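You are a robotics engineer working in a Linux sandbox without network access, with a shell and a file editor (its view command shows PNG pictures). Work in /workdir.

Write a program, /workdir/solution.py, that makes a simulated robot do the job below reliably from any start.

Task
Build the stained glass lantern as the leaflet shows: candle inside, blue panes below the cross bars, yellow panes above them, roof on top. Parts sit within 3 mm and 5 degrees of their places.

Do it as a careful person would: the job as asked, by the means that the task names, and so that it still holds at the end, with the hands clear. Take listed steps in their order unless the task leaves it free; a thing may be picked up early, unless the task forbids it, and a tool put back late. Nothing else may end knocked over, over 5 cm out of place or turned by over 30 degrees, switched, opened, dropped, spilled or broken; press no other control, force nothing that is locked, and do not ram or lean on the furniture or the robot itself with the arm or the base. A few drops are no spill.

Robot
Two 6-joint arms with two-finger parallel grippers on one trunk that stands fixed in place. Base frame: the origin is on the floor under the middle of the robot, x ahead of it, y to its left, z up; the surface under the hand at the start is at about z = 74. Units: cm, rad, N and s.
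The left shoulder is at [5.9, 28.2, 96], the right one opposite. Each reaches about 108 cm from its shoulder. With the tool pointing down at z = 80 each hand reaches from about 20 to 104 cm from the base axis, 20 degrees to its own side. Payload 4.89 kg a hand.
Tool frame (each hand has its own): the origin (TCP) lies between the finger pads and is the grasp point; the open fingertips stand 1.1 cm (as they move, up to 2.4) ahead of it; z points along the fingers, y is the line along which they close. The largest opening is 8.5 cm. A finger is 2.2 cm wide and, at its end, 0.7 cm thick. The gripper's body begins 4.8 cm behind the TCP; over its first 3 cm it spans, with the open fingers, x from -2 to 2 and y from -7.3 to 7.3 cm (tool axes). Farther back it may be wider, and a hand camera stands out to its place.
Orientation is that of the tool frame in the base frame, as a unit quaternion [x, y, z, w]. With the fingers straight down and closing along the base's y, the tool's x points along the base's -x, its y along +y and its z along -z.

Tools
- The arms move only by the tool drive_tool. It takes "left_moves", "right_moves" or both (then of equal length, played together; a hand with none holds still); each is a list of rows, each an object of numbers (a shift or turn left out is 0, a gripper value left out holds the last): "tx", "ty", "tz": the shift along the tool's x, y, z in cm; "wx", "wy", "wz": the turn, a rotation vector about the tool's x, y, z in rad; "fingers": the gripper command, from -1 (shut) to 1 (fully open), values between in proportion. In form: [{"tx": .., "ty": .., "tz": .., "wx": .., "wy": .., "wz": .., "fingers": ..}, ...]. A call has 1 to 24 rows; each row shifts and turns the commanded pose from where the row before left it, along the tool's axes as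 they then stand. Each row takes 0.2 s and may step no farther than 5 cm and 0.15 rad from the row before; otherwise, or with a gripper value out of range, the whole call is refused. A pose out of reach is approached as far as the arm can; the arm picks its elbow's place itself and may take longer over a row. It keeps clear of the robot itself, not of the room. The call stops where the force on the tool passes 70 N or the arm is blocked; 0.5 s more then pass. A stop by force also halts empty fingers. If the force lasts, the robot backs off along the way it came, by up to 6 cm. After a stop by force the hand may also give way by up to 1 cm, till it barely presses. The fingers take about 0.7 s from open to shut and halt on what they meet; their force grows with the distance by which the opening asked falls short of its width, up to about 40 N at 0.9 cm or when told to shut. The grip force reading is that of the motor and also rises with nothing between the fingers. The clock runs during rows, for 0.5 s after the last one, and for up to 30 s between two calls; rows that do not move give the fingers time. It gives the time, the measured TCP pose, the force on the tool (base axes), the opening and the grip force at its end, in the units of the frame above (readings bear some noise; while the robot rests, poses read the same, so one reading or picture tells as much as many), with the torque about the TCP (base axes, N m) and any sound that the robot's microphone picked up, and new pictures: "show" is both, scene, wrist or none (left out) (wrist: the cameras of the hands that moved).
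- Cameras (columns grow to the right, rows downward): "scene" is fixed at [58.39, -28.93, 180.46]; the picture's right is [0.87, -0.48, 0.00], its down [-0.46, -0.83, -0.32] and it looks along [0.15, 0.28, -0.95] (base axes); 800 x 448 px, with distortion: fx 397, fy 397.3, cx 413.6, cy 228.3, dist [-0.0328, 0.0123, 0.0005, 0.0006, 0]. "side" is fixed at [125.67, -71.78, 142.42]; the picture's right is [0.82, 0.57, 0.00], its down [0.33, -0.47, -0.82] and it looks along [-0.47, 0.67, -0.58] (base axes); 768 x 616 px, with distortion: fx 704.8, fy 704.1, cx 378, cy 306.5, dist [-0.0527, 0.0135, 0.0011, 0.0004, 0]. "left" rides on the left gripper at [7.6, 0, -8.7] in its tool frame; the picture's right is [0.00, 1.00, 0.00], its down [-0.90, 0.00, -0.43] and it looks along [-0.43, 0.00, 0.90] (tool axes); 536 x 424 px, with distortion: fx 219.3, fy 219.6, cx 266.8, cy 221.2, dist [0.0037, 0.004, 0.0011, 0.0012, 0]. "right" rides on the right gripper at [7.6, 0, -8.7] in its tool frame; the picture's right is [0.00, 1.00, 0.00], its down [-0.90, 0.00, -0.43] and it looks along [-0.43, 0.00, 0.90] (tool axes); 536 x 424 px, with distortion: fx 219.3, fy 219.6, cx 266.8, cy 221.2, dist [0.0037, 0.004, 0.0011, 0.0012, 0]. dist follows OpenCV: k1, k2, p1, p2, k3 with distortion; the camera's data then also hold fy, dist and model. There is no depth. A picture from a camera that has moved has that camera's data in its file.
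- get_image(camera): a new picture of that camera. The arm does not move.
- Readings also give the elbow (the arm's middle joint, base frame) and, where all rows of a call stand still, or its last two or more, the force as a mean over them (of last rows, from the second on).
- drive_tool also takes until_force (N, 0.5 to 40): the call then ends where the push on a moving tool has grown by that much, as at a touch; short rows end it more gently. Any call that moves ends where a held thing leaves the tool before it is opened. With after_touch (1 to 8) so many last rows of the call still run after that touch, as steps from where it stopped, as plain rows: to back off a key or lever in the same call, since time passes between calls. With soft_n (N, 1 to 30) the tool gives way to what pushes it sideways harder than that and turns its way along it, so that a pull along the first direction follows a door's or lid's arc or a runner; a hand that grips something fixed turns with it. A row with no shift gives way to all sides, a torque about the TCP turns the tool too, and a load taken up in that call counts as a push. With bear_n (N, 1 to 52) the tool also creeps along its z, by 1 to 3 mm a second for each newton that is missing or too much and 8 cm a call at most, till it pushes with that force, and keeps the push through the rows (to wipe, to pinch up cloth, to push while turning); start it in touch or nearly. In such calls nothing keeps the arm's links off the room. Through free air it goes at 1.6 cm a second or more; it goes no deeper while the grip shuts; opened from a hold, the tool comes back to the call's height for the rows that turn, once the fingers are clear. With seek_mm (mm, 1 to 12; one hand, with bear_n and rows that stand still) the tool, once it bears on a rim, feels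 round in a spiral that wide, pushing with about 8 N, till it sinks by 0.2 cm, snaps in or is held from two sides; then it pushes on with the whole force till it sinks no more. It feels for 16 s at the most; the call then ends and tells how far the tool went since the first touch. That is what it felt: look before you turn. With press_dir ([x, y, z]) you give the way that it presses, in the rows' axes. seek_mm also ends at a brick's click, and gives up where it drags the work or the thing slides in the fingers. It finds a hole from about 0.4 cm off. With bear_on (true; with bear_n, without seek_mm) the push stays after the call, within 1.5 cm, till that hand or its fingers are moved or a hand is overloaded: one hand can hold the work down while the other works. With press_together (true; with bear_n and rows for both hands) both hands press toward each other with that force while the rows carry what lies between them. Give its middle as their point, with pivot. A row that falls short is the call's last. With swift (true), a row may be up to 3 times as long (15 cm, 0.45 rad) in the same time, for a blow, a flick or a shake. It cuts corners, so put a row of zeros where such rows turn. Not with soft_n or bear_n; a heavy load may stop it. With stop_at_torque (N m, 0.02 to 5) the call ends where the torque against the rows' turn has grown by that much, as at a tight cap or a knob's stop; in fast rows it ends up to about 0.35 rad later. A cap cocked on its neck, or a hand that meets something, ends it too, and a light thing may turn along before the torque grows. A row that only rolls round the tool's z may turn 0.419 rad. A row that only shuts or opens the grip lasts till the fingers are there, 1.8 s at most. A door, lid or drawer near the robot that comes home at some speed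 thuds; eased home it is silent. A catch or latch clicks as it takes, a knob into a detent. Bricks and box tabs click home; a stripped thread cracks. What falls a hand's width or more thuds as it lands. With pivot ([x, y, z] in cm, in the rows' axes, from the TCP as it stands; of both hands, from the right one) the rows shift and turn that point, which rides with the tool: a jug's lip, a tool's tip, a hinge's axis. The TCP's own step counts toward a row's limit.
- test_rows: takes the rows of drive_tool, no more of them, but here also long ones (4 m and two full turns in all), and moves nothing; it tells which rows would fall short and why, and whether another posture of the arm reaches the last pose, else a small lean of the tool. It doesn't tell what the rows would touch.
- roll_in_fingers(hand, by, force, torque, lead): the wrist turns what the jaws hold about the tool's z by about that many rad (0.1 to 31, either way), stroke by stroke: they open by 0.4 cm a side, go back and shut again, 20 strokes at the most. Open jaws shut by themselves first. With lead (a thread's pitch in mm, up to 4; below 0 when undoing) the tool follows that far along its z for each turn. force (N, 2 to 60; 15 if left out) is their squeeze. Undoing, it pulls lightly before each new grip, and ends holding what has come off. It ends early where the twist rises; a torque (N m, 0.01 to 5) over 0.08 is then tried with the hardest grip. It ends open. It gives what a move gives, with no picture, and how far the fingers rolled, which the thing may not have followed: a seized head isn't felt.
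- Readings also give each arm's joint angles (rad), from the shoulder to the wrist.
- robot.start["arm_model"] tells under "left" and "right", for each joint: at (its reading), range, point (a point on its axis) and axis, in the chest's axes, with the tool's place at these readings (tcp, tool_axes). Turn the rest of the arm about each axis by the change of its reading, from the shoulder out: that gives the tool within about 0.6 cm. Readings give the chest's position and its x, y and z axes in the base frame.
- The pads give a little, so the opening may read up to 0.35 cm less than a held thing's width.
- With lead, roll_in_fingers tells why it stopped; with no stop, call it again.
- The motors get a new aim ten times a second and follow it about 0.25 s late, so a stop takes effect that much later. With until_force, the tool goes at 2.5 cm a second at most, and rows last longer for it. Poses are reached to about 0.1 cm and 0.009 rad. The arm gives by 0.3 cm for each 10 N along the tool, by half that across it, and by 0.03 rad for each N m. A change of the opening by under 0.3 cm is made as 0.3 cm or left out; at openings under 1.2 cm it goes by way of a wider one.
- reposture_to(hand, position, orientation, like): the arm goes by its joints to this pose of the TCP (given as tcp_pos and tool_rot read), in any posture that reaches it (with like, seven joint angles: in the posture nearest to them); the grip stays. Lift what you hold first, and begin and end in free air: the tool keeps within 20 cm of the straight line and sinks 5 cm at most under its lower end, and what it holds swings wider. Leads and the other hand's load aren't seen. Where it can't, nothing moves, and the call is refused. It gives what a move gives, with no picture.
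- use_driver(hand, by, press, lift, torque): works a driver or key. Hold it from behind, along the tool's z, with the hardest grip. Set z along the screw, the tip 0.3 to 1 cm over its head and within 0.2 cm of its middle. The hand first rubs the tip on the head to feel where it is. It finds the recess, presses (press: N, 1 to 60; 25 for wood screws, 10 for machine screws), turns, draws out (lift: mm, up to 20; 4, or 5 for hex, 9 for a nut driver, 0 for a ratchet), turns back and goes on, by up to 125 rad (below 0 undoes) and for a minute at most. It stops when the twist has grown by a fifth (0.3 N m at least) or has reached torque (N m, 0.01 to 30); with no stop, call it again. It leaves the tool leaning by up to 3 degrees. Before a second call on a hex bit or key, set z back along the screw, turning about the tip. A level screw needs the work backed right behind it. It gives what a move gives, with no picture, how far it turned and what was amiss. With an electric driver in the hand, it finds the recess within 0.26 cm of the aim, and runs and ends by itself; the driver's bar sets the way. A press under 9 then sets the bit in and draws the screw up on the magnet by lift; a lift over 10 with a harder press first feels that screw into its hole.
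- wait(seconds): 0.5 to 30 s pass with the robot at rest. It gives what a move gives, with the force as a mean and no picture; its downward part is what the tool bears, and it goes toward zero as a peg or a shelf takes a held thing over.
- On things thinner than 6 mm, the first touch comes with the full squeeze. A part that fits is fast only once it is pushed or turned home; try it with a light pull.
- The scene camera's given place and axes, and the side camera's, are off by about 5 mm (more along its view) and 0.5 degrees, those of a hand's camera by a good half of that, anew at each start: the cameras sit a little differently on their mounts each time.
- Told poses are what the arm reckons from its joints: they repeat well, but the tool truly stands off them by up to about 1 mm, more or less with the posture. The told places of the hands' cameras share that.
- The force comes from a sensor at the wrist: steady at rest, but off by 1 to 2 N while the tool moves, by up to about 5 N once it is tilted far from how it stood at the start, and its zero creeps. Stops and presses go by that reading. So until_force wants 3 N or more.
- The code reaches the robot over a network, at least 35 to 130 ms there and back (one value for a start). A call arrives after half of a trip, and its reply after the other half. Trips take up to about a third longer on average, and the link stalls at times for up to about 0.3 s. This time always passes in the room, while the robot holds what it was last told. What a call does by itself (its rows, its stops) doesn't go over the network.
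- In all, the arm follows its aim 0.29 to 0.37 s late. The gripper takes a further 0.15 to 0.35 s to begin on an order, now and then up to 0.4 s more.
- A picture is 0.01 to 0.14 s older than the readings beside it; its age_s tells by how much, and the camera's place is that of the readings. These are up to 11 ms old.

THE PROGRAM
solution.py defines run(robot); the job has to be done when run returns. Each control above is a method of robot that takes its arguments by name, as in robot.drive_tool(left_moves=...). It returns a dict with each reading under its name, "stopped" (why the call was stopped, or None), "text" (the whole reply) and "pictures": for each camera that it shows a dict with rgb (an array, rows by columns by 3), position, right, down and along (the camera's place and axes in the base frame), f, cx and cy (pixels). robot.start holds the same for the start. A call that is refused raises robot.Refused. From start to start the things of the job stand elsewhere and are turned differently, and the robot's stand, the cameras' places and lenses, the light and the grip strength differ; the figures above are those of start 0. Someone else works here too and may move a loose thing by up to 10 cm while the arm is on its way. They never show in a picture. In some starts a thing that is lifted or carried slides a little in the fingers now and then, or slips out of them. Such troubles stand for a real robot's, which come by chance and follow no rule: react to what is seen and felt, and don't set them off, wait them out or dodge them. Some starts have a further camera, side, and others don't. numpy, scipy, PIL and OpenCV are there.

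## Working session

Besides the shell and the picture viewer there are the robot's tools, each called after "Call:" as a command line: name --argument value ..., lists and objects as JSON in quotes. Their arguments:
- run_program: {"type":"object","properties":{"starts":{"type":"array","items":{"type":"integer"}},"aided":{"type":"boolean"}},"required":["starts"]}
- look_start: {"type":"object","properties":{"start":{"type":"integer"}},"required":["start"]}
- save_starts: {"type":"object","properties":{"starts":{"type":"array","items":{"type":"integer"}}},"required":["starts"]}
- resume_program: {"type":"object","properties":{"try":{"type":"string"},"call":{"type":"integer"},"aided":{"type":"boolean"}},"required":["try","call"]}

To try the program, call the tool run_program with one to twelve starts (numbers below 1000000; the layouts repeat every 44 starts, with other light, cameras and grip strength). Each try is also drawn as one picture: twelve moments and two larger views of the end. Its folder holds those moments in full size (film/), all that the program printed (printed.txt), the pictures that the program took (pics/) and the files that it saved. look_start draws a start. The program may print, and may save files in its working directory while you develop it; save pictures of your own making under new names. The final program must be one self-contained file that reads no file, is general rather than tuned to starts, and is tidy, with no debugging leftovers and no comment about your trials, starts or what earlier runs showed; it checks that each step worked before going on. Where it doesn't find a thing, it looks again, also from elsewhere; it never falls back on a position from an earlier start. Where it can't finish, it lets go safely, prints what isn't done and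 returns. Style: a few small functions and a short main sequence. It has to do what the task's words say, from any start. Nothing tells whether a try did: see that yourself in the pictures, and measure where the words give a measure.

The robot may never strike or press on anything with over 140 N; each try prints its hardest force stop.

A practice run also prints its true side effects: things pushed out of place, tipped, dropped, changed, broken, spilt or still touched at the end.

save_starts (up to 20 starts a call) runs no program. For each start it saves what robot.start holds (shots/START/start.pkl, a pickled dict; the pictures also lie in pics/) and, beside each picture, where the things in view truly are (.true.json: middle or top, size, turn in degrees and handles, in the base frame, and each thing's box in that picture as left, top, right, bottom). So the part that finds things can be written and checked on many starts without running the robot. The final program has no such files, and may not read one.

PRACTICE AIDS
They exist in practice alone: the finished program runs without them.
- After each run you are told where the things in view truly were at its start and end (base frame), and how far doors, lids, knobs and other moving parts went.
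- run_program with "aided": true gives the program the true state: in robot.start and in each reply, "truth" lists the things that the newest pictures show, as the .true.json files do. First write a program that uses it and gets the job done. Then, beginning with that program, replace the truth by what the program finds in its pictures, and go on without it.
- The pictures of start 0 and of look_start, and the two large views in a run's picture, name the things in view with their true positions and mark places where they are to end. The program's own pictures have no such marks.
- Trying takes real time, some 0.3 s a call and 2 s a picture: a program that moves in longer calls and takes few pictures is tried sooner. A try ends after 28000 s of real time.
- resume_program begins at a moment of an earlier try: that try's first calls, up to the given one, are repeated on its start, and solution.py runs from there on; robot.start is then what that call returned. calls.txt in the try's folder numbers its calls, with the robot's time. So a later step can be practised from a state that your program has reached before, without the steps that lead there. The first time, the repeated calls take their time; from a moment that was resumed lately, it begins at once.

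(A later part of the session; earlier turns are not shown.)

```bash
cd /workdir; cat > summ.py <<'E'
import json,glob,pickle,sys
for s in range(44):
    try: st=pickle.load(open(f'shots/{s}/start.pkl','rb'))
    except: continue
    th={}
    for c in ['scene','side','left','right']:
        for t in json.load(open(f'shots/{s}/pics/000_{c}.true.json'))['things']:
            th[(t['name'],tuple(t['centre']))]=t
    print('==',s,st['left_tcp_pos'],st['right_tcp_pos'],st['chest position'],list(st['pictures']), st['pictures']['left']['rgb'].shape, st['pictures']['left']['f'])
    for n in sorted(set(k[0] for k in th)):
        ts=[t for k,t in sorted(th.items()) if k[0]==n]
        print('  ',n,set(tuple(t['size']) for t in ts),' '.join(f"({t['centre'][0]},{t['centre'][1]},{t['centre'][2]}|{t['yaw']:.0f}{'' if not t['tilt'] else ' T'+str(t['tilt'])})" for t in ts))
E
python3 summ.py | head -130
python3 -c "
from PIL import Image
im=Image.open('shots/0/pics/000_side.png'); im.crop((60,200,560,616)).resize((1500,1248),Image.LANCZOS).save('/tmp/a.png')
im=Image.open('shots/0/pics/000_scene.png'); im.crop((430,0,620,210)).resize((1140,1260),Image.LANCZOS).save('/tmp/b.png')
"
```

```text
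== 0 [67.17, 28.07, 99.76] [67.42, -18.26, 100.64] [-0.0, -0.01, 95.98] ['scene', 'right', 'left', 'side'] (424, 536, 3) 219.3
   battery candle {(3.4, 3.4, 6.4)} (72.1,-33.9,77.8|177)
   candle sleeve {(4.0, 4.0, 2.8)} (70.8,-24.1,76.0|-89)
   corner post {(1.4, 1.4, 15.0)} (72.1,-38.6,82.1|-89) (72.2,-45.4,82.1|-89) (79.1,-38.4,82.1|-89) (79.2,-45.2,82.1|-89)
   cross bar {(6.9, 0.9, 1.0)} (77.3,4.7,75.1|41) (82.4,-2.7,74.5|9) (84.8,3.1,75.1|-90)
   lantern foot {(11.6, 11.6, 3.2)} (88.4,-12.3,75.6|85)
   lantern pane {(6.9, 0.3, 5.4)} (69.2,21.7,77.3|-90) (74.4,12.5,77.3|-90) (74.4,21.7,77.3|-90) (79.6,21.7,77.3|-90) (84.8,12.5,77.3|-90) (84.8,21.7,77.3|-90)
== 1 [61.46, 41.06, 101.67] [51.66, -21.68, 105.24] [-0.01, 0.02, 96.01] ['scene', 'right', 'left', 'side'] (424, 536, 3) 219.3
   battery candle {(3.4, 3.4, 6.4)} (82.3,-40.8,77.8|-77)
   candle sleeve {(4.0, 4.0, 2.8)} (70.0,-24.0,76.0|-90)
   corner post {(1.4, 1.4, 15.0)} (71.0,-45.3,82.1|-90) (71.0,-38.5,82.1|-90) (78.0,-45.3,82.1|-90) (78.0,-38.5,82.1|-90)
   cross bar {(6.9, 0.9, 1.0)} (74.4,3.1,75.1|-90) (76.1,-2.2,74.5|-178) (81.9,4.5,75.1|-54)
   lantern foot {(11.6, 11.6, 3.2)} (81.7,-11.7,75.6|-97)
   lantern pane {(6.9, 0.3, 5.4)} (69.2,21.7,77.3|-90) (74.4,12.5,77.3|-90) (74.4,21.7,77.3|-90) (79.6,21.7,77.3|-90) (84.8,12.5,77.3|-90) (84.8,21.7,77.3|-90)
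== 2 [65.56, 34.66, 108.36] [68.56, -32.65, 104.18] [0.0, 0.01, 95.99] ['scene', 'right', 'left', 'side'] (424, 536, 3) 219.3
   battery candle {(3.4, 3.4, 6.4)} (71.3,-36.0,77.8|-86)
   candle sleeve {(4.0, 4.0, 2.8)} (70.8,-29.0,76.0|-86)
   corner post {(1.4, 1.4, 15.0)} (72.7,-43.4,82.1|-86) (73.1,-50.2,82.1|-86) (79.7,-43.0,82.1|-86) (80.1,-49.8,82.1|-86)
   cross bar {(6.9, 0.9, 1.0)} (74.4,-1.9,75.1|-90) (75.3,-10.5,74.5|-67) (84.8,-1.9,75.1|-90)
   lantern foot {(11.6, 11.6, 3.2)} (89.7,-14.8,75.6|81)
   lantern pane {(6.9, 0.3, 5.4)} (69.2,16.7,77.3|-90) (74.4,7.5,77.3|-90) (74.4,16.7,77.3|-90) (79.6,16.7,77.3|-90) (84.8,7.5,77.3|-90) (84.8,16.7,77.3|-90)
== 3 [55.93, 23.02, 99.31] [52.61, -19.22, 106.93] [-0.01, 0.0, 96.0] ['scene', 'right', 'left', 'side'] (424, 536, 3) 219.3
   battery candle {(3.4, 3.4, 6.4)} (82.6,-44.7,77.8|172)
   candle sleeve {(4.0, 4.0, 2.8)} (70.0,-28.2,76.0|-90)
   corner post {(1.4, 1.4, 15.0)} (71.0,-42.7,82.1|-90) (71.1,-49.5,82.1|-90) (78.0,-42.6,82.1|-90) (78.1,-49.4,82.1|-90)
   cross bar {(6.9, 0.9, 1.0)} (75.4,-1.8,75.1|-85) (80.6,-2.7,75.1|137) (85.8,-0.8,75.1|-85)
   lantern foot {(11.6, 11.6, 3.2)} (78.5,-15.8,75.6|104)
   lantern pane {(6.9, 0.3, 5.4)} (68.5,16.3,77.3|-85) (73.6,16.8,77.3|-85) (74.5,7.6,77.3|-85) (78.8,17.2,77.3|-85) (84.0,17.7,77.3|-85) (84.9,8.6,77.3|-85)
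== 4 [52.75, 19.11, 105.12] [50.57, -24.28, 105.99] [0.01, -0.0, 96.01] ['scene', 'right', 'left', 'side'] (424, 536, 3) 219.3
   battery candle {(3.4, 3.4, 6.4)} (72.6,-41.3,77.8|-88)
   candle sleeve {(4.0, 4.0, 2.8)} (72.4,-34.3,76.0|-88)
   corner post {(1.4, 1.4, 15.0)} (73.9,-48.8,82.1|-88) (74.1,-55.6,82.1|-88) (80.9,-48.5,82.1|-88) (81.1,-55.3,82.1|-88)
   cross bar {(6.9, 0.9, 1.0)} (76.8,-2.3,75.1|-88) (81.7,1.6,75.1|93) (82.4,-13.3,74.5|-164)
   lantern foot {(11.6, 11.6, 3.2)} (85.1,-22.4,75.6|-91)
   lantern pane {(6.9, 0.3, 5.4)} (69.2,11.7,77.3|-90) (74.4,2.5,77.3|-90) (74.4,11.7,77.3|-90) (79.6,11.7,77.3|-90) (84.8,2.5,77.3|-90) (84.8,11.7,77.3|-90)
== 5 [66.98, 34.71, 101.79] [54.93, -11.11, 108.08] [-0.0, -0.0, 95.99] ['scene', 'right', 'left', 'side'] (424, 536, 3) 219.3
   battery candle {(3.4, 3.4, 6.4)} (71.5,-26.1,77.8|-87)
   candle sleeve {(4.0, 4.0, 2.8)} (71.1,-19.1,76.0|-87)
   corner post {(1.4, 1.4, 15.0)} (72.9,-33.5,82.1|-87) (73.3,-40.3,82.1|-87) (79.9,-33.1,82.1|-87) (80.3,-39.9,82.1|-87)
   cross bar {(6.9, 0.9, 1.0)} (74.4,8.1,75.1|-90) (79.6,8.1,75.1|-90) (84.8,8.1,75.1|-90)
   lantern foot {(11.6, 11.6, 3.2)} (80.0,-5.5,75.6|-168)
   lantern pane {(6.9, 0.3, 5.4)} (69.2,26.7,77.3|-90) (74.4,17.5,77.3|-90) (74.4,26.7,77.3|-90) (79.6,26.7,77.3|-90) (84.8,17.5,77.3|-90) (84.8,26.7,77.3|-90)
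== 6 [68.42, 31.7, 102.02] [61.82, -25.29, 102.84] [0.01, -0.0, 95.99] ['scene', 'right', 'left', 'side'] (424, 536, 3) 219.3
   battery candle {(3.4, 3.4, 6.4)} (70.7,-38.0,77.8|-78)
   candle sleeve {(4.0, 4.0, 2.8)} (70.0,-29.0,76.0|-90)
   corner post {(1.4, 1.4, 15.0)} (71.0,-50.3,82.1|-90) (71.0,-43.5,82.1|-90) (78.0,-50.3,82.1|-90) (78.0,-43.5,82.1|-90)
   cross bar {(6.9, 0.9, 1.0)} (74.3,-7.8,74.5|-173) (79.6,-1.9,75.1|-90) (84.8,-1.9,75.1|-90)
   lantern foot {(11.6, 11.6, 3.2)} (83.9,-17.2,75.6|-84)
   lantern pane {(6.9, 0.3, 5.4)} (69.2,16.7,77.3|-90) (74.4,7.5,77.3|-90) (74.4,16.7,77.3|-90) (79.6,16.7,77.3|-90) (84.8,7.5,77.3|-90) (84.8,16.7,77.3|-90)
== 7 [71.3, 32.28, 102.64] [57.5, -24.52, 100.69] [-0.0, 0.01, 96.0] ['scene', 'right', 'left', 'side'] (424, 536, 3) 219.3
   battery candle {(3.4, 3.4, 6.4)} (88.2,-42.1,77.8|-19)
   candle sleeve {(4.0, 4.0, 2.8)} (75.0,-29.0,76.0|-90)
   corner post {(1.4, 1.4, 15.0)} (76.0,-50.3,82.1|-90) (76.0,-43.5,82.1|-90) (83.0,-50.3,82.1|-90) (83.0,-43.5,82.1|-90)
   cross bar {(6.9, 0.9, 1.0)} (79.7,-2.6,75.1|-90) (84.9,-2.7,75.1|-90) (90.1,-2.7,75.1|-90)
   lantern foot {(11.6, 11.6, 3.2)} (91.3,-16.5,75.6|69)
   lantern pane {(6.9, 0.3, 5.4)} (74.6,16.0,77.3|-90) (79.7,6.8,77.3|-90) (79.8,16.0,77.3|-90) (85.0,15.9,77.3|-90) (90.1,6.7,77.3|-90) (90.2,15.9,77.3|-90)
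== 8 [60.45, 23.07, 101.27] [65.31, -27.24, 102.94] [-0.01, -0.01, 95.99] ['scene', 'right', 'left', 'side'] (424, 536, 3) 219.3
   battery candle {(3.4, 3.4, 6.4)} (78.1,-45.5,77.8|-99)
   candle sleeve {(4.0, 4.0, 2.8)} (79.2,-38.6,76.0|-99)
   corner post {(1.4, 1.4, 15.0)} (76.8,-59.8,82.1|-99) (77.9,-53.1,82.1|-99) (83.7,-60.9,82.1|-99) (84.8,-54.2,82.1|-99)
   cross bar {(6.9, 0.9, 1.0)} (79.2,-19.9,74.5|-170) (79.4,-11.9,75.1|-90) (90.6,-12.8,75.1|-73)
   lantern foot {(11.6, 11.6, 3.2)} (92.1,-24.7,75.6|1)
   lantern pane {(6.9, 0.3, 5.4)} (74.2,6.7,77.3|-90) (79.4,-2.5,77.3|-90) (79.4,6.7,77.3|-90) (84.6,6.7,77.3|-90) (89.8,-2.5,77.3|-90) (89.8,6.7,77.3|-90)
== 9 [52.79, 18.81, 100.71] [50.76, -23.82, 108.62] [-0.01, -0.01, 96.01] ['scene', 'right', 'left', 'side'] (424, 536, 3) 219.3
   battery candle {(3.4, 3.4, 6.4)} (71.5,-38.4,77.8|115)
   candle sleeve {(4.0, 4.0, 2.8)} (70.0,-29.0,76.0|-90)
   corner post {(1.4, 1.4, 15.0)} (71.0,-50.3,82.1|-90) (71.0,-43.5,82.1|-90) (78.0,-50.3,82.1|-90) (78.0,-43.5,82.1|-90)
   cross bar {(6.9, 0.9, 1.0)} (75.6,-10.4,74.5|-98) (80.4,-2.2,75.1|-91) (85.6,-2.2,75.1|-91)
   lantern foot {(11.6, 11.6, 3.2)} (85.2,-16.8,75.6|-105)
   lantern pane {(6.9, 0.3, 5.4)} (70.2,16.6,77.3|-91) (75.3,7.3,77.3|-91) (75.4,16.5,77.3|-91) (80.6,16.4,77.3|-91) (85.7,7.2,77.3|-91) (85.8,16.4,77.3|-91)
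== 10 [61.81, 36.43, 102.52] [53.19, -17.63, 106.83] [0.01, 0.0, 96.0] ['scene', 'right', 'left', 'side'] (424, 536, 3) 219.3
   battery candle {(3.4, 3.4, 6.4)} (76.1,-32.4,77.8|57)
   candle sleeve {(4.0, 4.0, 2.8)} (75.0,-24.0,76.0|-90)
   corner post {(1.4, 1.4, 15.0)} (76.0,-45.3,82.1|-90) (76.0,-38.5,82.1|-90) (83.0,-45.3,82.1|-90) (83.0,-38.5,82.1|-90)
   cross bar {(6.9, 0.9, 1.0)} (79.2,2.6,75.1|-94) (83.2,2.2,75.1|-105) (89.6,2.0,75.1|-94)
   lantern foot {(11.6, 11.6, 3.2)} (88.8,-12.7,75.6|-91)
   lantern pane {(6.9, 0.3, 5.4)} (75.2,21.5,77.3|-94) (79.8,12.0,77.3|-94) (80.4,21.2,77.3|-94) (85.6,20.9,77.3|-94) (90.2,11.4,77.3|-94) (90.8,20.5,77.3|-94)
== 11 [62.61, 18.17, 104.25] [52.53, -29.24, 105.46] [0.0, 0.01, 96.01] ['scene', 'right', 'left', 'side'] (424, 536, 3) 219.3
   battery candle {(3.4, 3.4, 6.4)} (73.9,-48.5,77.8|13)
   candle sleeve {(4.0, 4.0, 2.8)} (76.0,-40.1,76.0|-41)
   corner post {(1.4, 1.4, 15.0)} (76.0,-60.3,82.1|-90) (76.0,-53.5,82.1|-90) (83.0,-60.3,82.1|-90) (83.0,-53.5,82.1|-90)
   cross bar {(6.9, 0.9, 1.0)} (80.0,-12.3,75.1|-85) (85.2,-11.8,75.1|-85) (87.3,-6.0,75.1|-85)
   lantern foot {(11.6, 11.6, 3.2)} (90.1,-26.6,75.6|-100)
   lantern pane {(6.9, 0.3, 5.4)} (73.1,5.7,77.3|-85) (78.3,6.2,77.3|-85) (79.1,-3.0,77.3|-85) (83.5,6.7,77.3|-85) (88.6,7.2,77.3|-85) (89.5,-2.0,77.3|-85)
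== 12 [65.25, 37.22, 105.99] [53.94, -15.33, 101.65] [0.01, -0.0, 96.0] ['scene', 'right', 'left', 'side'] (424, 536, 3) 219.3
   battery candle {(3.4, 3.4, 6.4)} (90.1,-34.2,77.8|-161)
   candle sleeve {(4.0, 4.0, 2.8)} (76.5,-20.5,76.0|-148)
   corner post {(1.4, 1.4, 15.0)} (77.8,-39.9,82.1|-92) (78.1,-33.1,82.1|-92) (84.8,-40.2,82.1|-92) (85.1,-33.4,82.1|-92)
   cross bar {(6.9, 0.9, 1.0)} (82.1,7.2,75.1|27) (82.3,16.1,75.1|89) (90.0,9.0,75.1|-89)
   lantern foot {(11.6, 11.6, 3.2)} (82.1,-5.8,75.6|-73)
   lantern pane {(6.9, 0.3, 5.4)} (74.2,27.4,77.3|-89) (79.4,27.5,77.3|-89) (79.5,18.3,77.3|-89) (84.6,27.5,77.3|-89) (89.8,27.6,77.3|-89) (89.9,18.4,77.3|-89)
== 13 [61.24, 26.03, 98.66] [60.72, -20.2, 107.0] [-0.01, 0.0, 96.0] ['scene', 'right', 'left', 'side'] (424, 536, 3) 219.3
   battery candle {(3.4, 3.4, 6.4)} (69.6,-37.3,77.8|-74)
   candle sleeve {(4.0, 4.0, 2.8)} (70.0,-29.0,76.0|-90)
   corner post {(1.4, 1.4, 15.0)} (71.0,-50.3,82.1|-90) (71.0,-43.5,82.1|-90) (78.0,-50.3,82.1|-90) (78.0,-43.5,82.1|-90)
   cross bar {(6.9, 0.9, 1.0)} (74.6,-2.1,75.1|23) (79.8,-1.7,75.1|-95) (85.0,-2.2,75.1|-95)
   lantern foot {(11.6, 11.6, 3.2)} (88.7,-16.2,75.6|167)
   lantern pane {(6.9, 0.3, 5.4)} (71.1,17.8,77.3|-95) (75.5,8.1,77.3|-95) (76.3,17.3,77.3|-95) (81.5,16.8,77.3|-95) (85.8,7.2,77.3|-95) (86.6,16.4,77.3|-95)
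== 14 [51.94, 21.05, 101.45] [66.86, -21.47, 102.13] [-0.0, 0.0, 95.99] ['scene', 'right', 'left', 'side'] (424, 536, 3) 219.3
   battery candle {(3.4, 3.4, 6.4)} (72.5,-36.5,77.8|-89)
   candle sleeve {(4.0, 4.0, 2.8)} (72.4,-29.5,76.0|-89)
   corner post {(1.4, 1.4, 15.0)} (73.6,-44.0,82.1|-89) (73.7,-50.8,82.1|-89) (80.6,-43.9,82.1|-89) (80.7,-50.7,82.1|-89)
   cross bar {(6.9, 0.9, 1.0)} (74.4,-1.9,75.1|-90) (79.6,-1.9,75.1|-90) (84.8,-1.9,75.1|-90)
   lantern foot {(11.6, 11.6, 3.2)} (77.9,-16.7,75.6|67)
   lantern pane {(6.9, 0.3, 5.4)} (69.2,16.7,77.3|-90) (74.4,7.5,77.3|-90) (74.4,16.7,77.3|-90) (79.6,16.7,77.3|-90) (84.8,7.5,77.3|-90) (84.8,16.7,77.3|-90)
== 15 [64.13, 28.96, 104.58] [66.96, -20.47, 103.55] [0.01, 0.01, 95.99] ['scene', 'right', 'left', 'side'] (424, 536, 3) 219.3
   battery candle {(3.4, 3.4, 6.4)} (91.8,-36.0,77.8|-174)
   candle sleeve {(4.0, 4.0, 2.8)} (80.0,-24.0,76.0|-90)
   corner post {(1.4, 1.4, 15.0)} (81.0,-45.3,82.1|-90) (81.0,-38.5,82.1|-90) (88.0,-45.3,82.1|-90) (88.0,-38.5,82.1|-90)
   cross bar {(6.9, 0.9, 1.0)} (84.4,3.1,75.1|-90) (89.6,-2.8,74.5|174) (89.6,3.1,75.1|-90)
   lantern foot {(11.6, 11.6, 3.2)} (90.9,-12.1,75.6|-88)
   lantern pane {(6.9, 0.3, 5.4)} (79.2,21.7,77.3|-90) (84.4,12.5,77.3|-90) (84.4,21.7,77.3|-90) (89.6,21.7,77.3|-90) (94.8,12.5,77.3|-90) (94.8,21.7,77.3|-90)
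== 16 [54.13, 14.54, 99.03] [60.14, -30.27, 104.82] [-0.01, 0.01, 95.98] ['scene', 'right', 'left', 'side'] (424, 536, 3) 219.3
   battery candle {(3.4, 3.4, 6.4)} (83.1,-55.2,77.8|112)
   candle sleeve {(4.0, 4.0, 2.8)} (70.4,-41.5,76.0|-5)
   corner post {(1.4, 1.4, 15.0)} (71.0,-60.3,82.1|-90) (71.0,-53.5,82.1|-90) (78.0,-60.3,82.1|-90) (78.0,-53.5,82.1|-90)
   cross bar {(6.9, 0.9, 1.0)} (74.4,-11.9,75.1|-90) (79.6,-11.9,75.1|-90) (84.8,-11.9,75.1|-90)
   lantern foot {(11.6, 11.6, 3.2)} (86.3,-25.9,75.6|-124)
   lantern pane {(6.9, 0.3, 5.4)} (69.2,6.7,77.3|-90) (74.4,-2.5,77.3|-90) (74.4,6.7,77.3|-90) (79.6,6.7,77.3|-90) (84.8,-2.5,77.3|-90) (84.8,6.7,77.3|-90)
== 17 [63.98, 31.94, 104.56] [64.6, -32.13, 103.34] [0.0, -0.01, 95.99] ['scene', 'right', 'left', 'side'] (424, 536, 3) 219.3
   battery candle {(3.4, 3.4, 6.4)} (83.6,-44.6,77.8|-58)
   candle sleeve {(4.0, 4.0, 2.8)} (70.0,-29.0,76.0|-90)
   corner post {(1.4, 1.4, 15.0)} (71.0,-50.3,82.1|-90) (71.0,-43.5,82.1|-90) (78.0,-50.3,82.1|-90) (78.0,-43.5,82.1|-90)
   cross bar {(6.9, 0.9, 1.0)} (75.1,-14.0,74.5|-107) (75.8,-3.1,75.1|-126) (81.6,2.6,75.1|92)
   lantern foot {(11.6, 11.6, 3.2)} (88.7,-15.1,75.6|168)
   lantern pane {(6.9, 0.3, 5.4)} (69.2,16.7,77.3|-90) (74.4,7.5,77.3|-90) (74.4,16.7,77.3|-90) (79.6,16.7,77.3|-90) (84.8,7.5,77.3|-90) (84.8,16.7,77.3|-90)
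== 18 [58.83, 29.82, 104.28] [65.33, -24.46, 106.79] [-0.0, 0.01, 96.01] ['scene', 'right', 'left', 'side'] (424, 536, 3) 219.3
   battery candle {(3.4, 3.4, 6.4)} (83.7,-49.0,77.8|-37)
   candle sleeve {(4.0, 4.0, 2.8)} (70.0,-34.0,76.0|-90)
   corner post {(1.4, 1.4, 15.0)} (71.0,-55.3,82.1|-90) (71.0,-48.5,82.1|-90) (78.0,-55.3,82.1|-90) (78.0,-48.5,82.1|-90)Traceback (most recent call last):
  File "/workdir/summ.py", line 12, in <module>
    print('  ',n,set(tuple(t['size']) for t in ts),' '.join(f"({t['centre'][0]},{t['centre'][1]},{t['centre'][2]}|{t['yaw']:.0f}{'' if not t['tilt'] else ' T'+str(t['tilt'])})" for t in ts))
    ~~~~~^^^^^^^^^^^^^^^^^^^^^^^^^^^^^^^^^^^^^^^^^^^^^^^^^^^^^^^^^^^^^^^^^^^^^^^^^^^^^^^^^^^^^^^^^^^^^^^^^^^^^^^^^^^^^^^^^^^^^^^^^^^^^^^^^^^^^^^^^^^^^^^^^^^^^^^^^^^^^^^^^^^^^^^^^^^^^^^^^^^^^
BrokenPipeError: [Errno 32] Broken pipe
```

View /tmp/a.png

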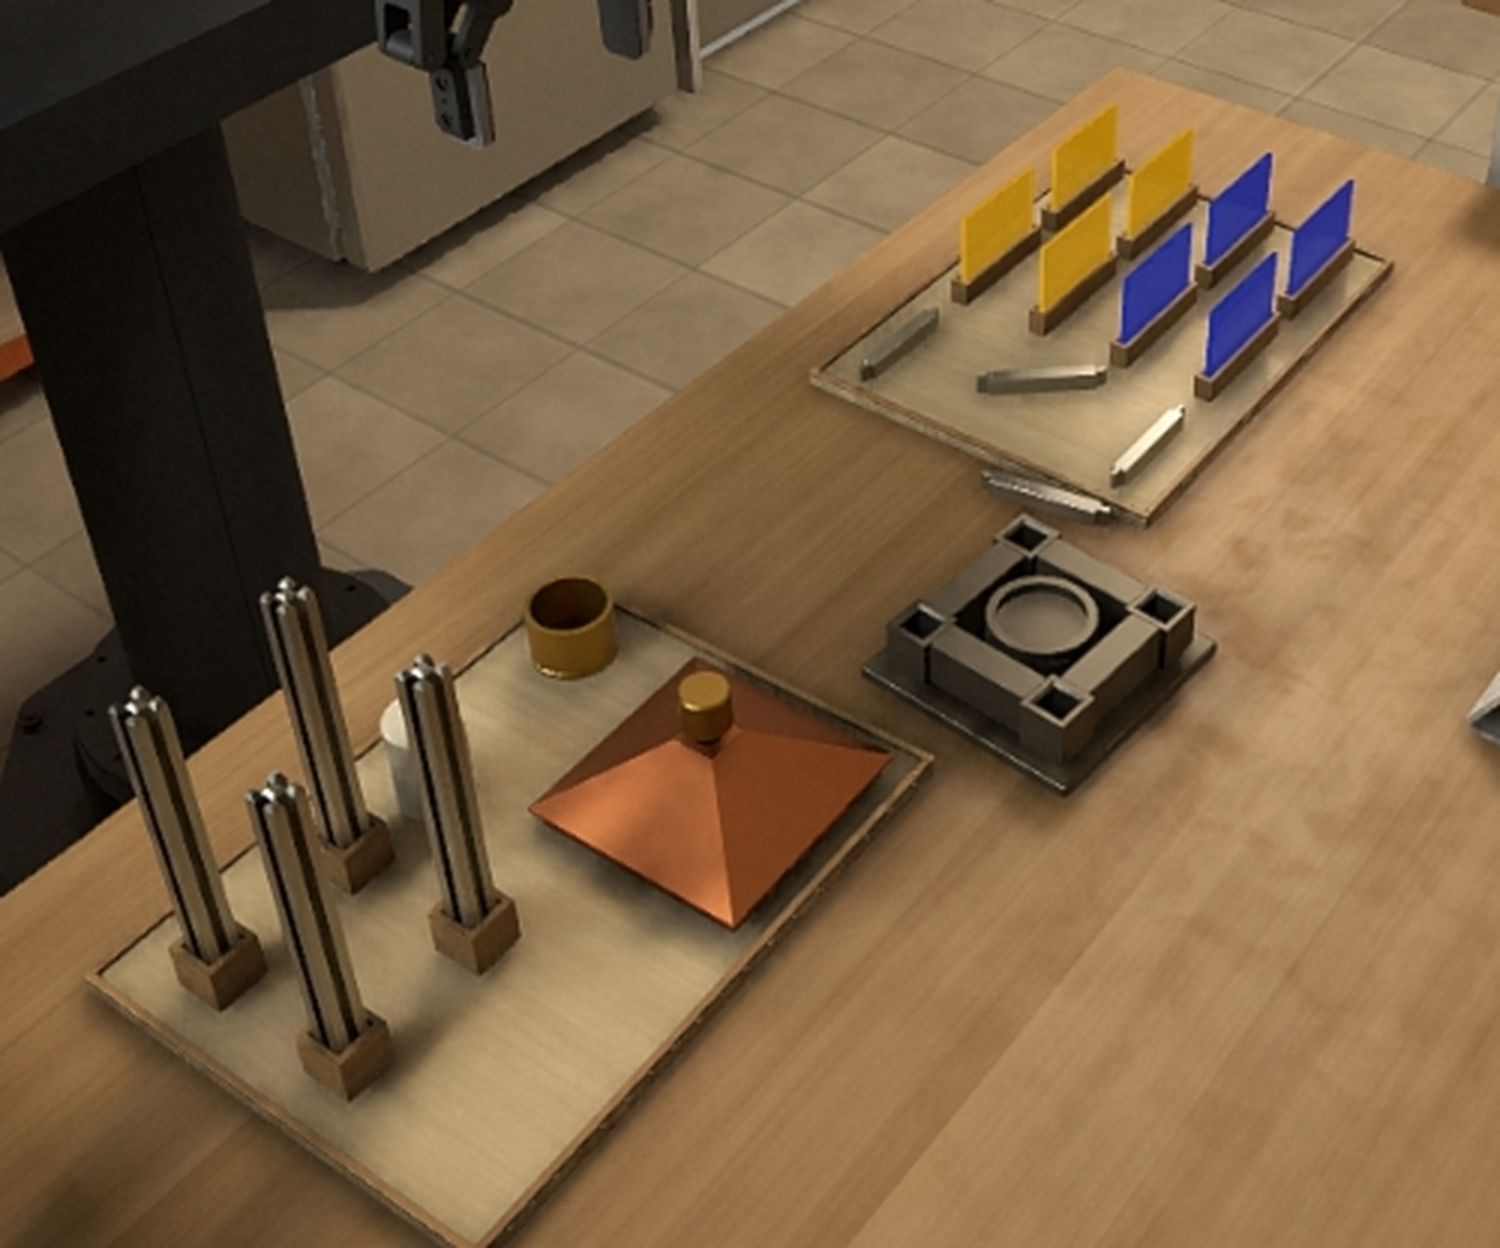

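View /tmp/b.png

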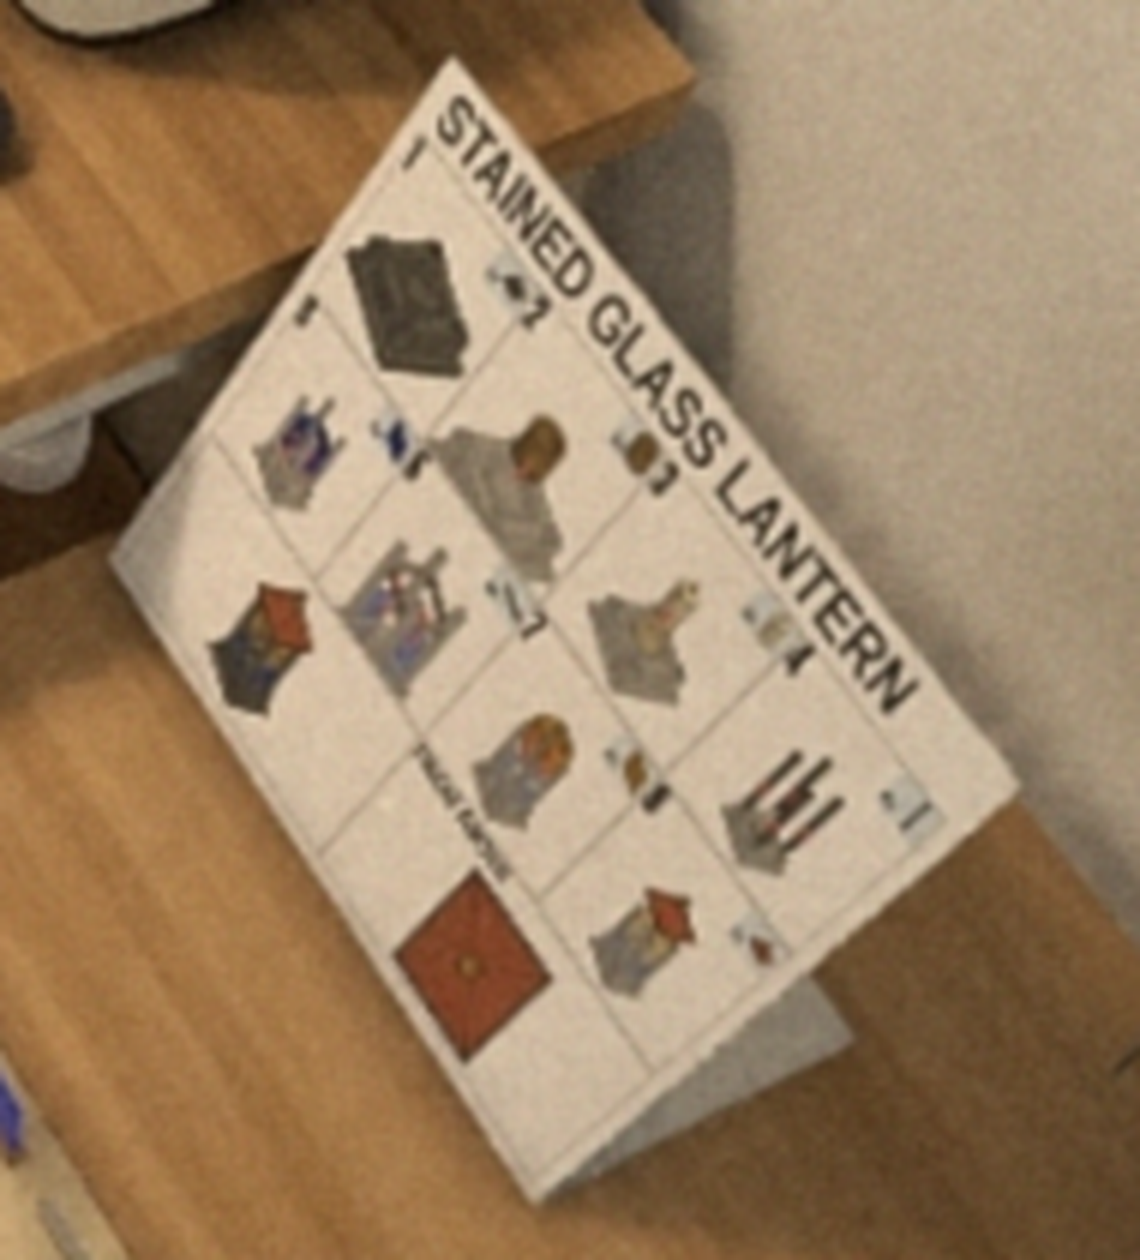

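```bash
cd /workdir; cat > mont.py <<'E'
import sys
from PIL import Image, ImageDraw
def mont(files,out,cols,scale=1.0,crop=None,labels=None):
    ims=[Image.open(f).convert('RGB') if isinstance(f,str) else Image.fromarray(f) for f in files]
    if crop: ims=[i.crop(crop) for i in ims]
    ims=[i.resize((int(i.width*scale),int(i.height*scale)),Image.LANCZOS) for i in ims]
    w=max(i.width for i in ims);h=max(i.height for i in ims)
    rows=(len(ims)+cols-1)//cols
    M=Image.new('RGB',(w*cols,h*rows))
    for k,i in enumerate(ims):
        M.paste(i,(k%cols*w,k//cols*h))
        ImageDraw.Draw(M).text((k%cols*w+3,k//cols*h+3),str(labels[k]) if labels else (files[k][-34:] if isinstance(files[k],str) else str(k)),fill=(255,255,0))
    M.save(out)
if __name__=='__main__':
    mont(sys.argv[4:],sys.argv[1],int(sys.argv[2]),float(sys.argv[3]))
E
python3 mont.py /tmp/a.png 3 0.8 $(for i in 1 2 3 4 5 6 7 8 9 10 11 12; do echo shots/$i/pics/000_scene.png; done)
python3 mont.py /tmp/b.png 4 0.65 $(for i in 1 2 3 4 5 6 7 8 9 10 11 12; do echo shots/$i/pics/000_side.png; done)
python3 summ.py | awk '/^== 19/,0' | grep -v "corner post\|lantern pane" | cut -c1-170
```

```text
== 19 [68.56, 36.03, 106.37] [58.18, -19.09, 105.5] [0.01, -0.01, 96.01] ['scene', 'right', 'left', 'side'] (424, 536, 3) 219.3
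   battery candle {(3.4, 3.4, 6.4)} (72.2,-35.4,77.8|-96)
   candle sleeve {(4.0, 4.0, 2.8)} (72.9,-28.5,76.0|-96)
   cross bar {(6.9, 0.9, 1.0)} (75.5,-1.2,75.1|-88) (80.7,-1.1,75.1|-88) (85.9,-0.9,75.1|-88)
   lantern foot {(11.6, 11.6, 3.2)} (85.7,-17.2,75.6|-89)
== 20 [66.28, 31.16, 106.86] [62.01, -25.71, 106.45] [0.02, 0.0, 95.99] ['scene', 'right', 'left', 'side'] (424, 536, 3) 219.3
   battery candle {(3.4, 3.4, 6.4)} (71.7,-38.2,77.8|164)
   candle sleeve {(4.0, 4.0, 2.8)} (69.3,-31.4,76.0|120)
   cross bar {(6.9, 0.9, 1.0)} (74.2,-2.4,75.1|-89) (79.4,-2.4,75.1|-89) (84.6,-2.3,75.1|-89)
   lantern foot {(11.6, 11.6, 3.2)} (81.2,-16.3,75.6|-83)
== 21 [66.41, 38.14, 108.55] [62.62, -26.26, 98.51] [-0.01, 0.0, 96.0] ['scene', 'right', 'left', 'side'] (424, 536, 3) 219.3
   battery candle {(3.4, 3.4, 6.4)} (89.4,-43.2,77.8|0)
   candle sleeve {(4.0, 4.0, 2.8)} (73.2,-31.4,76.0|-90)
   cross bar {(6.9, 0.9, 1.0)} (79.0,-0.9,75.1|-94) (84.2,-1.3,75.1|-94) (89.4,-1.7,75.1|-94)
   lantern foot {(11.6, 11.6, 3.2)} (88.3,-15.4,75.6|-76)
== 22 [49.04, 27.14, 108.61] [61.86, -20.73, 107.76] [-0.01, 0.0, 96.01] ['scene', 'right', 'left', 'side'] (424, 536, 3) 219.3
   battery candle {(3.4, 3.4, 6.4)} (85.0,-43.0,77.8|74)
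   candle sleeve {(4.0, 4.0, 2.8)} (69.8,-29.6,76.0|-86)
   cross bar {(6.9, 0.9, 1.0)} (75.5,-2.1,75.1|-89) (78.9,-1.8,75.1|-102) (85.9,-2.0,75.1|-89)
   lantern foot {(11.6, 11.6, 3.2)} (79.2,-16.1,75.6|83)
== 23 [58.87, 24.69, 107.74] [66.33, -21.24, 104.08] [0.0, -0.0, 96.0] ['scene', 'right', 'left', 'side'] (424, 536, 3) 219.3
   battery candle {(3.4, 3.4, 6.4)} (74.4,-34.4,77.8|74)
   candle sleeve {(4.0, 4.0, 2.8)} (76.3,-24.9,76.0|135)
   cross bar {(6.9, 0.9, 1.0)} (80.6,-7.4,74.5|-86) (80.9,3.5,75.1|-87) (87.4,4.4,75.1|-34)
   lantern foot {(11.6, 11.6, 3.2)} (89.7,-12.0,75.6|-99)
== 24 [67.78, 32.27, 102.5] [54.87, -11.52, 98.96] [0.01, -0.01, 96.02] ['scene', 'right', 'left', 'side'] (424, 536, 3) 219.3
   battery candle {(3.4, 3.4, 6.4)} (71.3,-32.9,77.8|173)
   candle sleeve {(4.0, 4.0, 2.8)} (70.6,-23.4,76.0|-89)
   cross bar {(6.9, 0.9, 1.0)} (75.5,3.4,75.1|-88) (80.7,3.6,75.1|-88) (85.9,3.8,75.1|-88)
   lantern foot {(11.6, 11.6, 3.2)} (83.2,-11.0,75.6|-102)
== 25 [53.73, 15.97, 107.47] [61.46, -34.97, 105.73] [0.01, 0.0, 96.02] ['scene', 'right', 'left', 'side'] (424, 536, 3) 219.3
   battery candle {(3.4, 3.4, 6.4)} (70.0,-46.0,77.8|-90)
   candle sleeve {(4.0, 4.0, 2.8)} (70.0,-39.0,76.0|-90)
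   cross bar {(6.9, 0.9, 1.0)} (74.2,-20.2,74.5|100) (77.4,-10.5,75.1|-179) (84.8,-11.9,75.1|-90)
   lantern foot {(11.6, 11.6, 3.2)} (88.3,-25.8,75.6|149)
== 26 [55.09, 32.69, 106.49] [58.15, -16.5, 102.02] [0.01, 0.02, 96.01] ['scene', 'right', 'left', 'side'] (424, 536, 3) 219.3
   battery candle {(3.4, 3.4, 6.4)} (72.5,-32.8,77.8|80)
   candle sleeve {(4.0, 4.0, 2.8)} (72.0,-25.4,76.0|166)
   cross bar {(6.9, 0.9, 1.0)} (74.4,3.1,75.1|-90) (79.6,3.1,75.1|-90) (84.8,3.1,75.1|-90)
   lantern foot {(11.6, 11.6, 3.2)} (86.6,-10.8,75.6|-168)
== 27 [69.62, 39.49, 100.11] [65.13, -25.1, 98.48] [0.01, -0.02, 96.01] ['scene', 'right', 'left', 'side'] (424, 536, 3) 219.3
   battery candle {(3.4, 3.4, 6.4)} (83.9,-37.2,77.8|135)
   candle sleeve {(4.0, 4.0, 2.8)} (72.4,-23.3,76.0|-95)
   cross bar {(6.9, 0.9, 1.0)} (74.4,3.1,75.1|-90) (79.6,3.1,75.1|-90) (84.8,3.1,75.1|-90)
   lantern foot {(11.6, 11.6, 3.2)} (89.2,-10.6,75.6|-94)
== 28 [59.94, 27.25, 100.72] [52.37, -19.86, 108.63] [0.0, -0.0, 96.01] ['scene', 'right', 'left', 'side'] (424, 536, 3) 219.3
   battery candle {(3.4, 3.4, 6.4)} (74.2,-36.1,77.8|-93)
   candle sleeve {(4.0, 4.0, 2.8)} (74.6,-29.1,76.0|-93)
   cross bar {(6.9, 0.9, 1.0)} (71.7,-16.0,74.5|19) (76.4,-0.8,75.1|80) (79.6,-1.9,75.1|-90)
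   lantern foot {(11.6, 11.6, 3.2)} (85.0,-14.3,75.6|94)
== 29 [60.6, 28.18, 101.88] [65.74, -23.53, 102.26] [-0.01, 0.01, 95.99] ['scene', 'right', 'left', 'side'] (424, 536, 3) 219.3
   battery candle {(3.4, 3.4, 6.4)} (76.0,-40.5,77.8|-94)
   candle sleeve {(4.0, 4.0, 2.8)} (76.5,-33.5,76.0|-94)
   cross bar {(6.9, 0.9, 1.0)} (79.5,-15.7,74.5|-153) (80.3,-8.1,75.1|-55) (84.6,-6.9,75.1|-90)
   lantern foot {(11.6, 11.6, 3.2)} (90.8,-21.8,75.6|92)
== 30 [62.16, 23.32, 106.44] [65.31, -37.21, 101.58] [-0.0, 0.02, 96.02] ['scene', 'right', 'left', 'side'] (424, 536, 3) 219.3
   battery candle {(3.4, 3.4, 6.4)} (76.8,-40.0,77.8|-65)
   candle sleeve {(4.0, 4.0, 2.8)} (75.0,-34.0,76.0|-90)
   cross bar {(6.9, 0.9, 1.0)} (79.4,-6.6,75.1|-93) (85.8,-5.5,75.1|56) (89.8,-7.2,75.1|-93)
   lantern foot {(11.6, 11.6, 3.2)} (91.9,-21.8,75.6|162)
== 31 [64.37, 30.71, 101.46] [53.69, -16.14, 101.04] [0.02, -0.0, 96.01] ['scene', 'right', 'left', 'side'] (424, 536, 3) 219.3
   battery candle {(3.4, 3.4, 6.4)} (87.6,-35.3,77.8|123)
   candle sleeve {(4.0, 4.0, 2.8)} (75.0,-19.0,76.0|-90)
   cross bar {(6.9, 0.9, 1.0)} (80.5,8.0,75.1|-91) (85.7,8.0,75.1|-91) (90.9,7.9,75.1|-91)
   lantern foot {(11.6, 11.6, 3.2)} (83.2,-6.2,75.6|-13)
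== 32 [54.04, 30.93, 109.19] [53.65, -16.21, 106.08] [0.01, -0.01, 96.0] ['scene', 'right', 'left', 'side'] (424, 536, 3) 219.3
   battery candle {(3.4, 3.4, 6.4)} (70.0,-36.0,77.8|-90)
   candle sleeve {(4.0, 4.0, 2.8)} (70.0,-29.0,76.0|-90)
   cross bar {(6.9, 0.9, 1.0)} (74.4,-1.9,75.1|-90) (77.2,8.9,75.1|97) (83.1,-1.4,75.1|149)
   lantern foot {(11.6, 11.6, 3.2)} (87.2,-15.8,75.6|-28)
== 33 [52.93, 18.57, 101.66] [53.21, -33.77, 108.38] [-0.01, 0.01, 96.01] ['scene', 'right', 'left', 'side'] (424, 536, 3) 219.3
   battery candle {(3.4, 3.4, 6.4)} (75.6,-47.7,77.8|-117)
   candle sleeve {(4.0, 4.0, 2.8)} (75.0,-39.0,76.0|-90)
   cross bar {(6.9, 0.9, 1.0)} (79.4,-11.9,75.1|-90) (84.6,-14.4,75.1|-156) (89.8,-11.9,75.1|-90)
   lantern foot {(11.6, 11.6, 3.2)} (91.7,-26.2,75.6|120)
== 34 [64.31, 27.08, 101.06] [59.94, -19.72, 106.6] [0.0, 0.01, 95.99] ['scene', 'right', 'left', 'side'] (424, 536, 3) 219.3
   battery candle {(3.4, 3.4, 6.4)} (84.7,-46.1,77.8|-151)
   candle sleeve {(4.0, 4.0, 2.8)} (70.3,-29.4,76.0|-90)
   cross bar {(6.9, 0.9, 1.0)} (74.4,-1.5,75.1|-97) (79.6,-2.2,75.1|-97) (84.7,-2.8,75.1|-97)
   lantern foot {(11.6, 11.6, 3.2)} (89.1,-16.8,75.6|167)
== 35 [52.58, 19.44, 102.73] [62.97, -25.12, 107.97] [0.0, -0.0, 95.99] ['scene', 'right', 'left', 'side'] (424, 536, 3) 219.3
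   battery candle {(3.4, 3.4, 6.4)} (71.5,-37.2,77.8|46)
   candle sleeve {(4.0, 4.0, 2.8)} (70.7,-28.1,76.0|5)
   cross bar {(6.9, 0.9, 1.0)} (75.1,-2.4,75.1|-92) (80.3,-2.6,75.1|-92) (85.5,-2.8,75.1|-92)
   lantern foot {(11.6, 11.6, 3.2)} (84.4,-16.3,75.6|-85)
== 36 [58.09, 32.09, 105.22] [59.66, -16.87, 108.09] [0.0, 0.03, 96.0] ['scene', 'right', 'left', 'side'] (424, 536, 3) 219.3
   battery candle {(3.4, 3.4, 6.4)} (71.6,-31.0,77.8|-92)
   candle sleeve {(4.0, 4.0, 2.8)} (71.8,-24.0,76.0|-92)
   cross bar {(6.9, 0.9, 1.0)} (74.4,3.1,75.1|-90) (77.6,4.0,75.1|95) (84.8,3.1,75.1|-90)
   lantern foot {(11.6, 11.6, 3.2)} (85.8,-11.7,75.6|13)
== 37 [65.57, 22.66, 99.26] [67.95, -34.43, 108.37] [-0.0, -0.02, 95.99] ['scene', 'right', 'left', 'side'] (424, 536, 3) 219.3
   battery candle {(3.4, 3.4, 6.4)} (82.0,-36.5,77.8|-90)
   candle sleeve {(4.0, 4.0, 2.8)} (82.1,-29.5,76.0|-90)
   cross bar {(6.9, 0.9, 1.0)} (84.4,-2.3,75.1|-90) (89.6,-1.0,75.1|-120) (92.4,7.8,75.1|-89)
   lantern foot {(11.6, 11.6, 3.2)} (90.1,-17.1,75.6|-96)
== 38 [63.26, 35.89, 108.06] [58.99, -22.82, 104.62] [-0.02, 0.03, 96.02] ['scene', 'right', 'left', 'side'] (424, 536, 3) 219.3
   battery candle {(3.4, 3.4, 6.4)} (70.0,-31.0,77.8|-90)
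   candle sleeve {(4.0, 4.0, 2.8)} (71.6,-23.4,76.0|150)
   cross bar {(6.9, 0.9, 1.0)} (77.3,10.1,75.1|89) (79.6,3.1,75.1|-90) (84.8,3.1,75.1|-90)
   lantern foot {(11.6, 11.6, 3.2)} (88.7,-11.4,75.6|113)
== 39 [50.38, 24.56, 109.29] [61.53, -31.97, 101.75] [-0.0, 0.0, 96.0] ['scene', 'right', 'left', 'side'] (424, 536, 3) 219.3
   battery candle {(3.4, 3.4, 6.4)} (83.4,-49.4,77.8|108)
   candle sleeve {(4.0, 4.0, 2.8)} (71.7,-34.2,76.0|-92)
   cross bar {(6.9, 0.9, 1.0)} (74.6,-6.5,75.1|-90) (79.8,-6.5,75.1|-90) (85.0,-6.5,75.1|-90)
   lantern foot {(11.6, 11.6, 3.2)} (83.5,-21.2,75.6|155)
```

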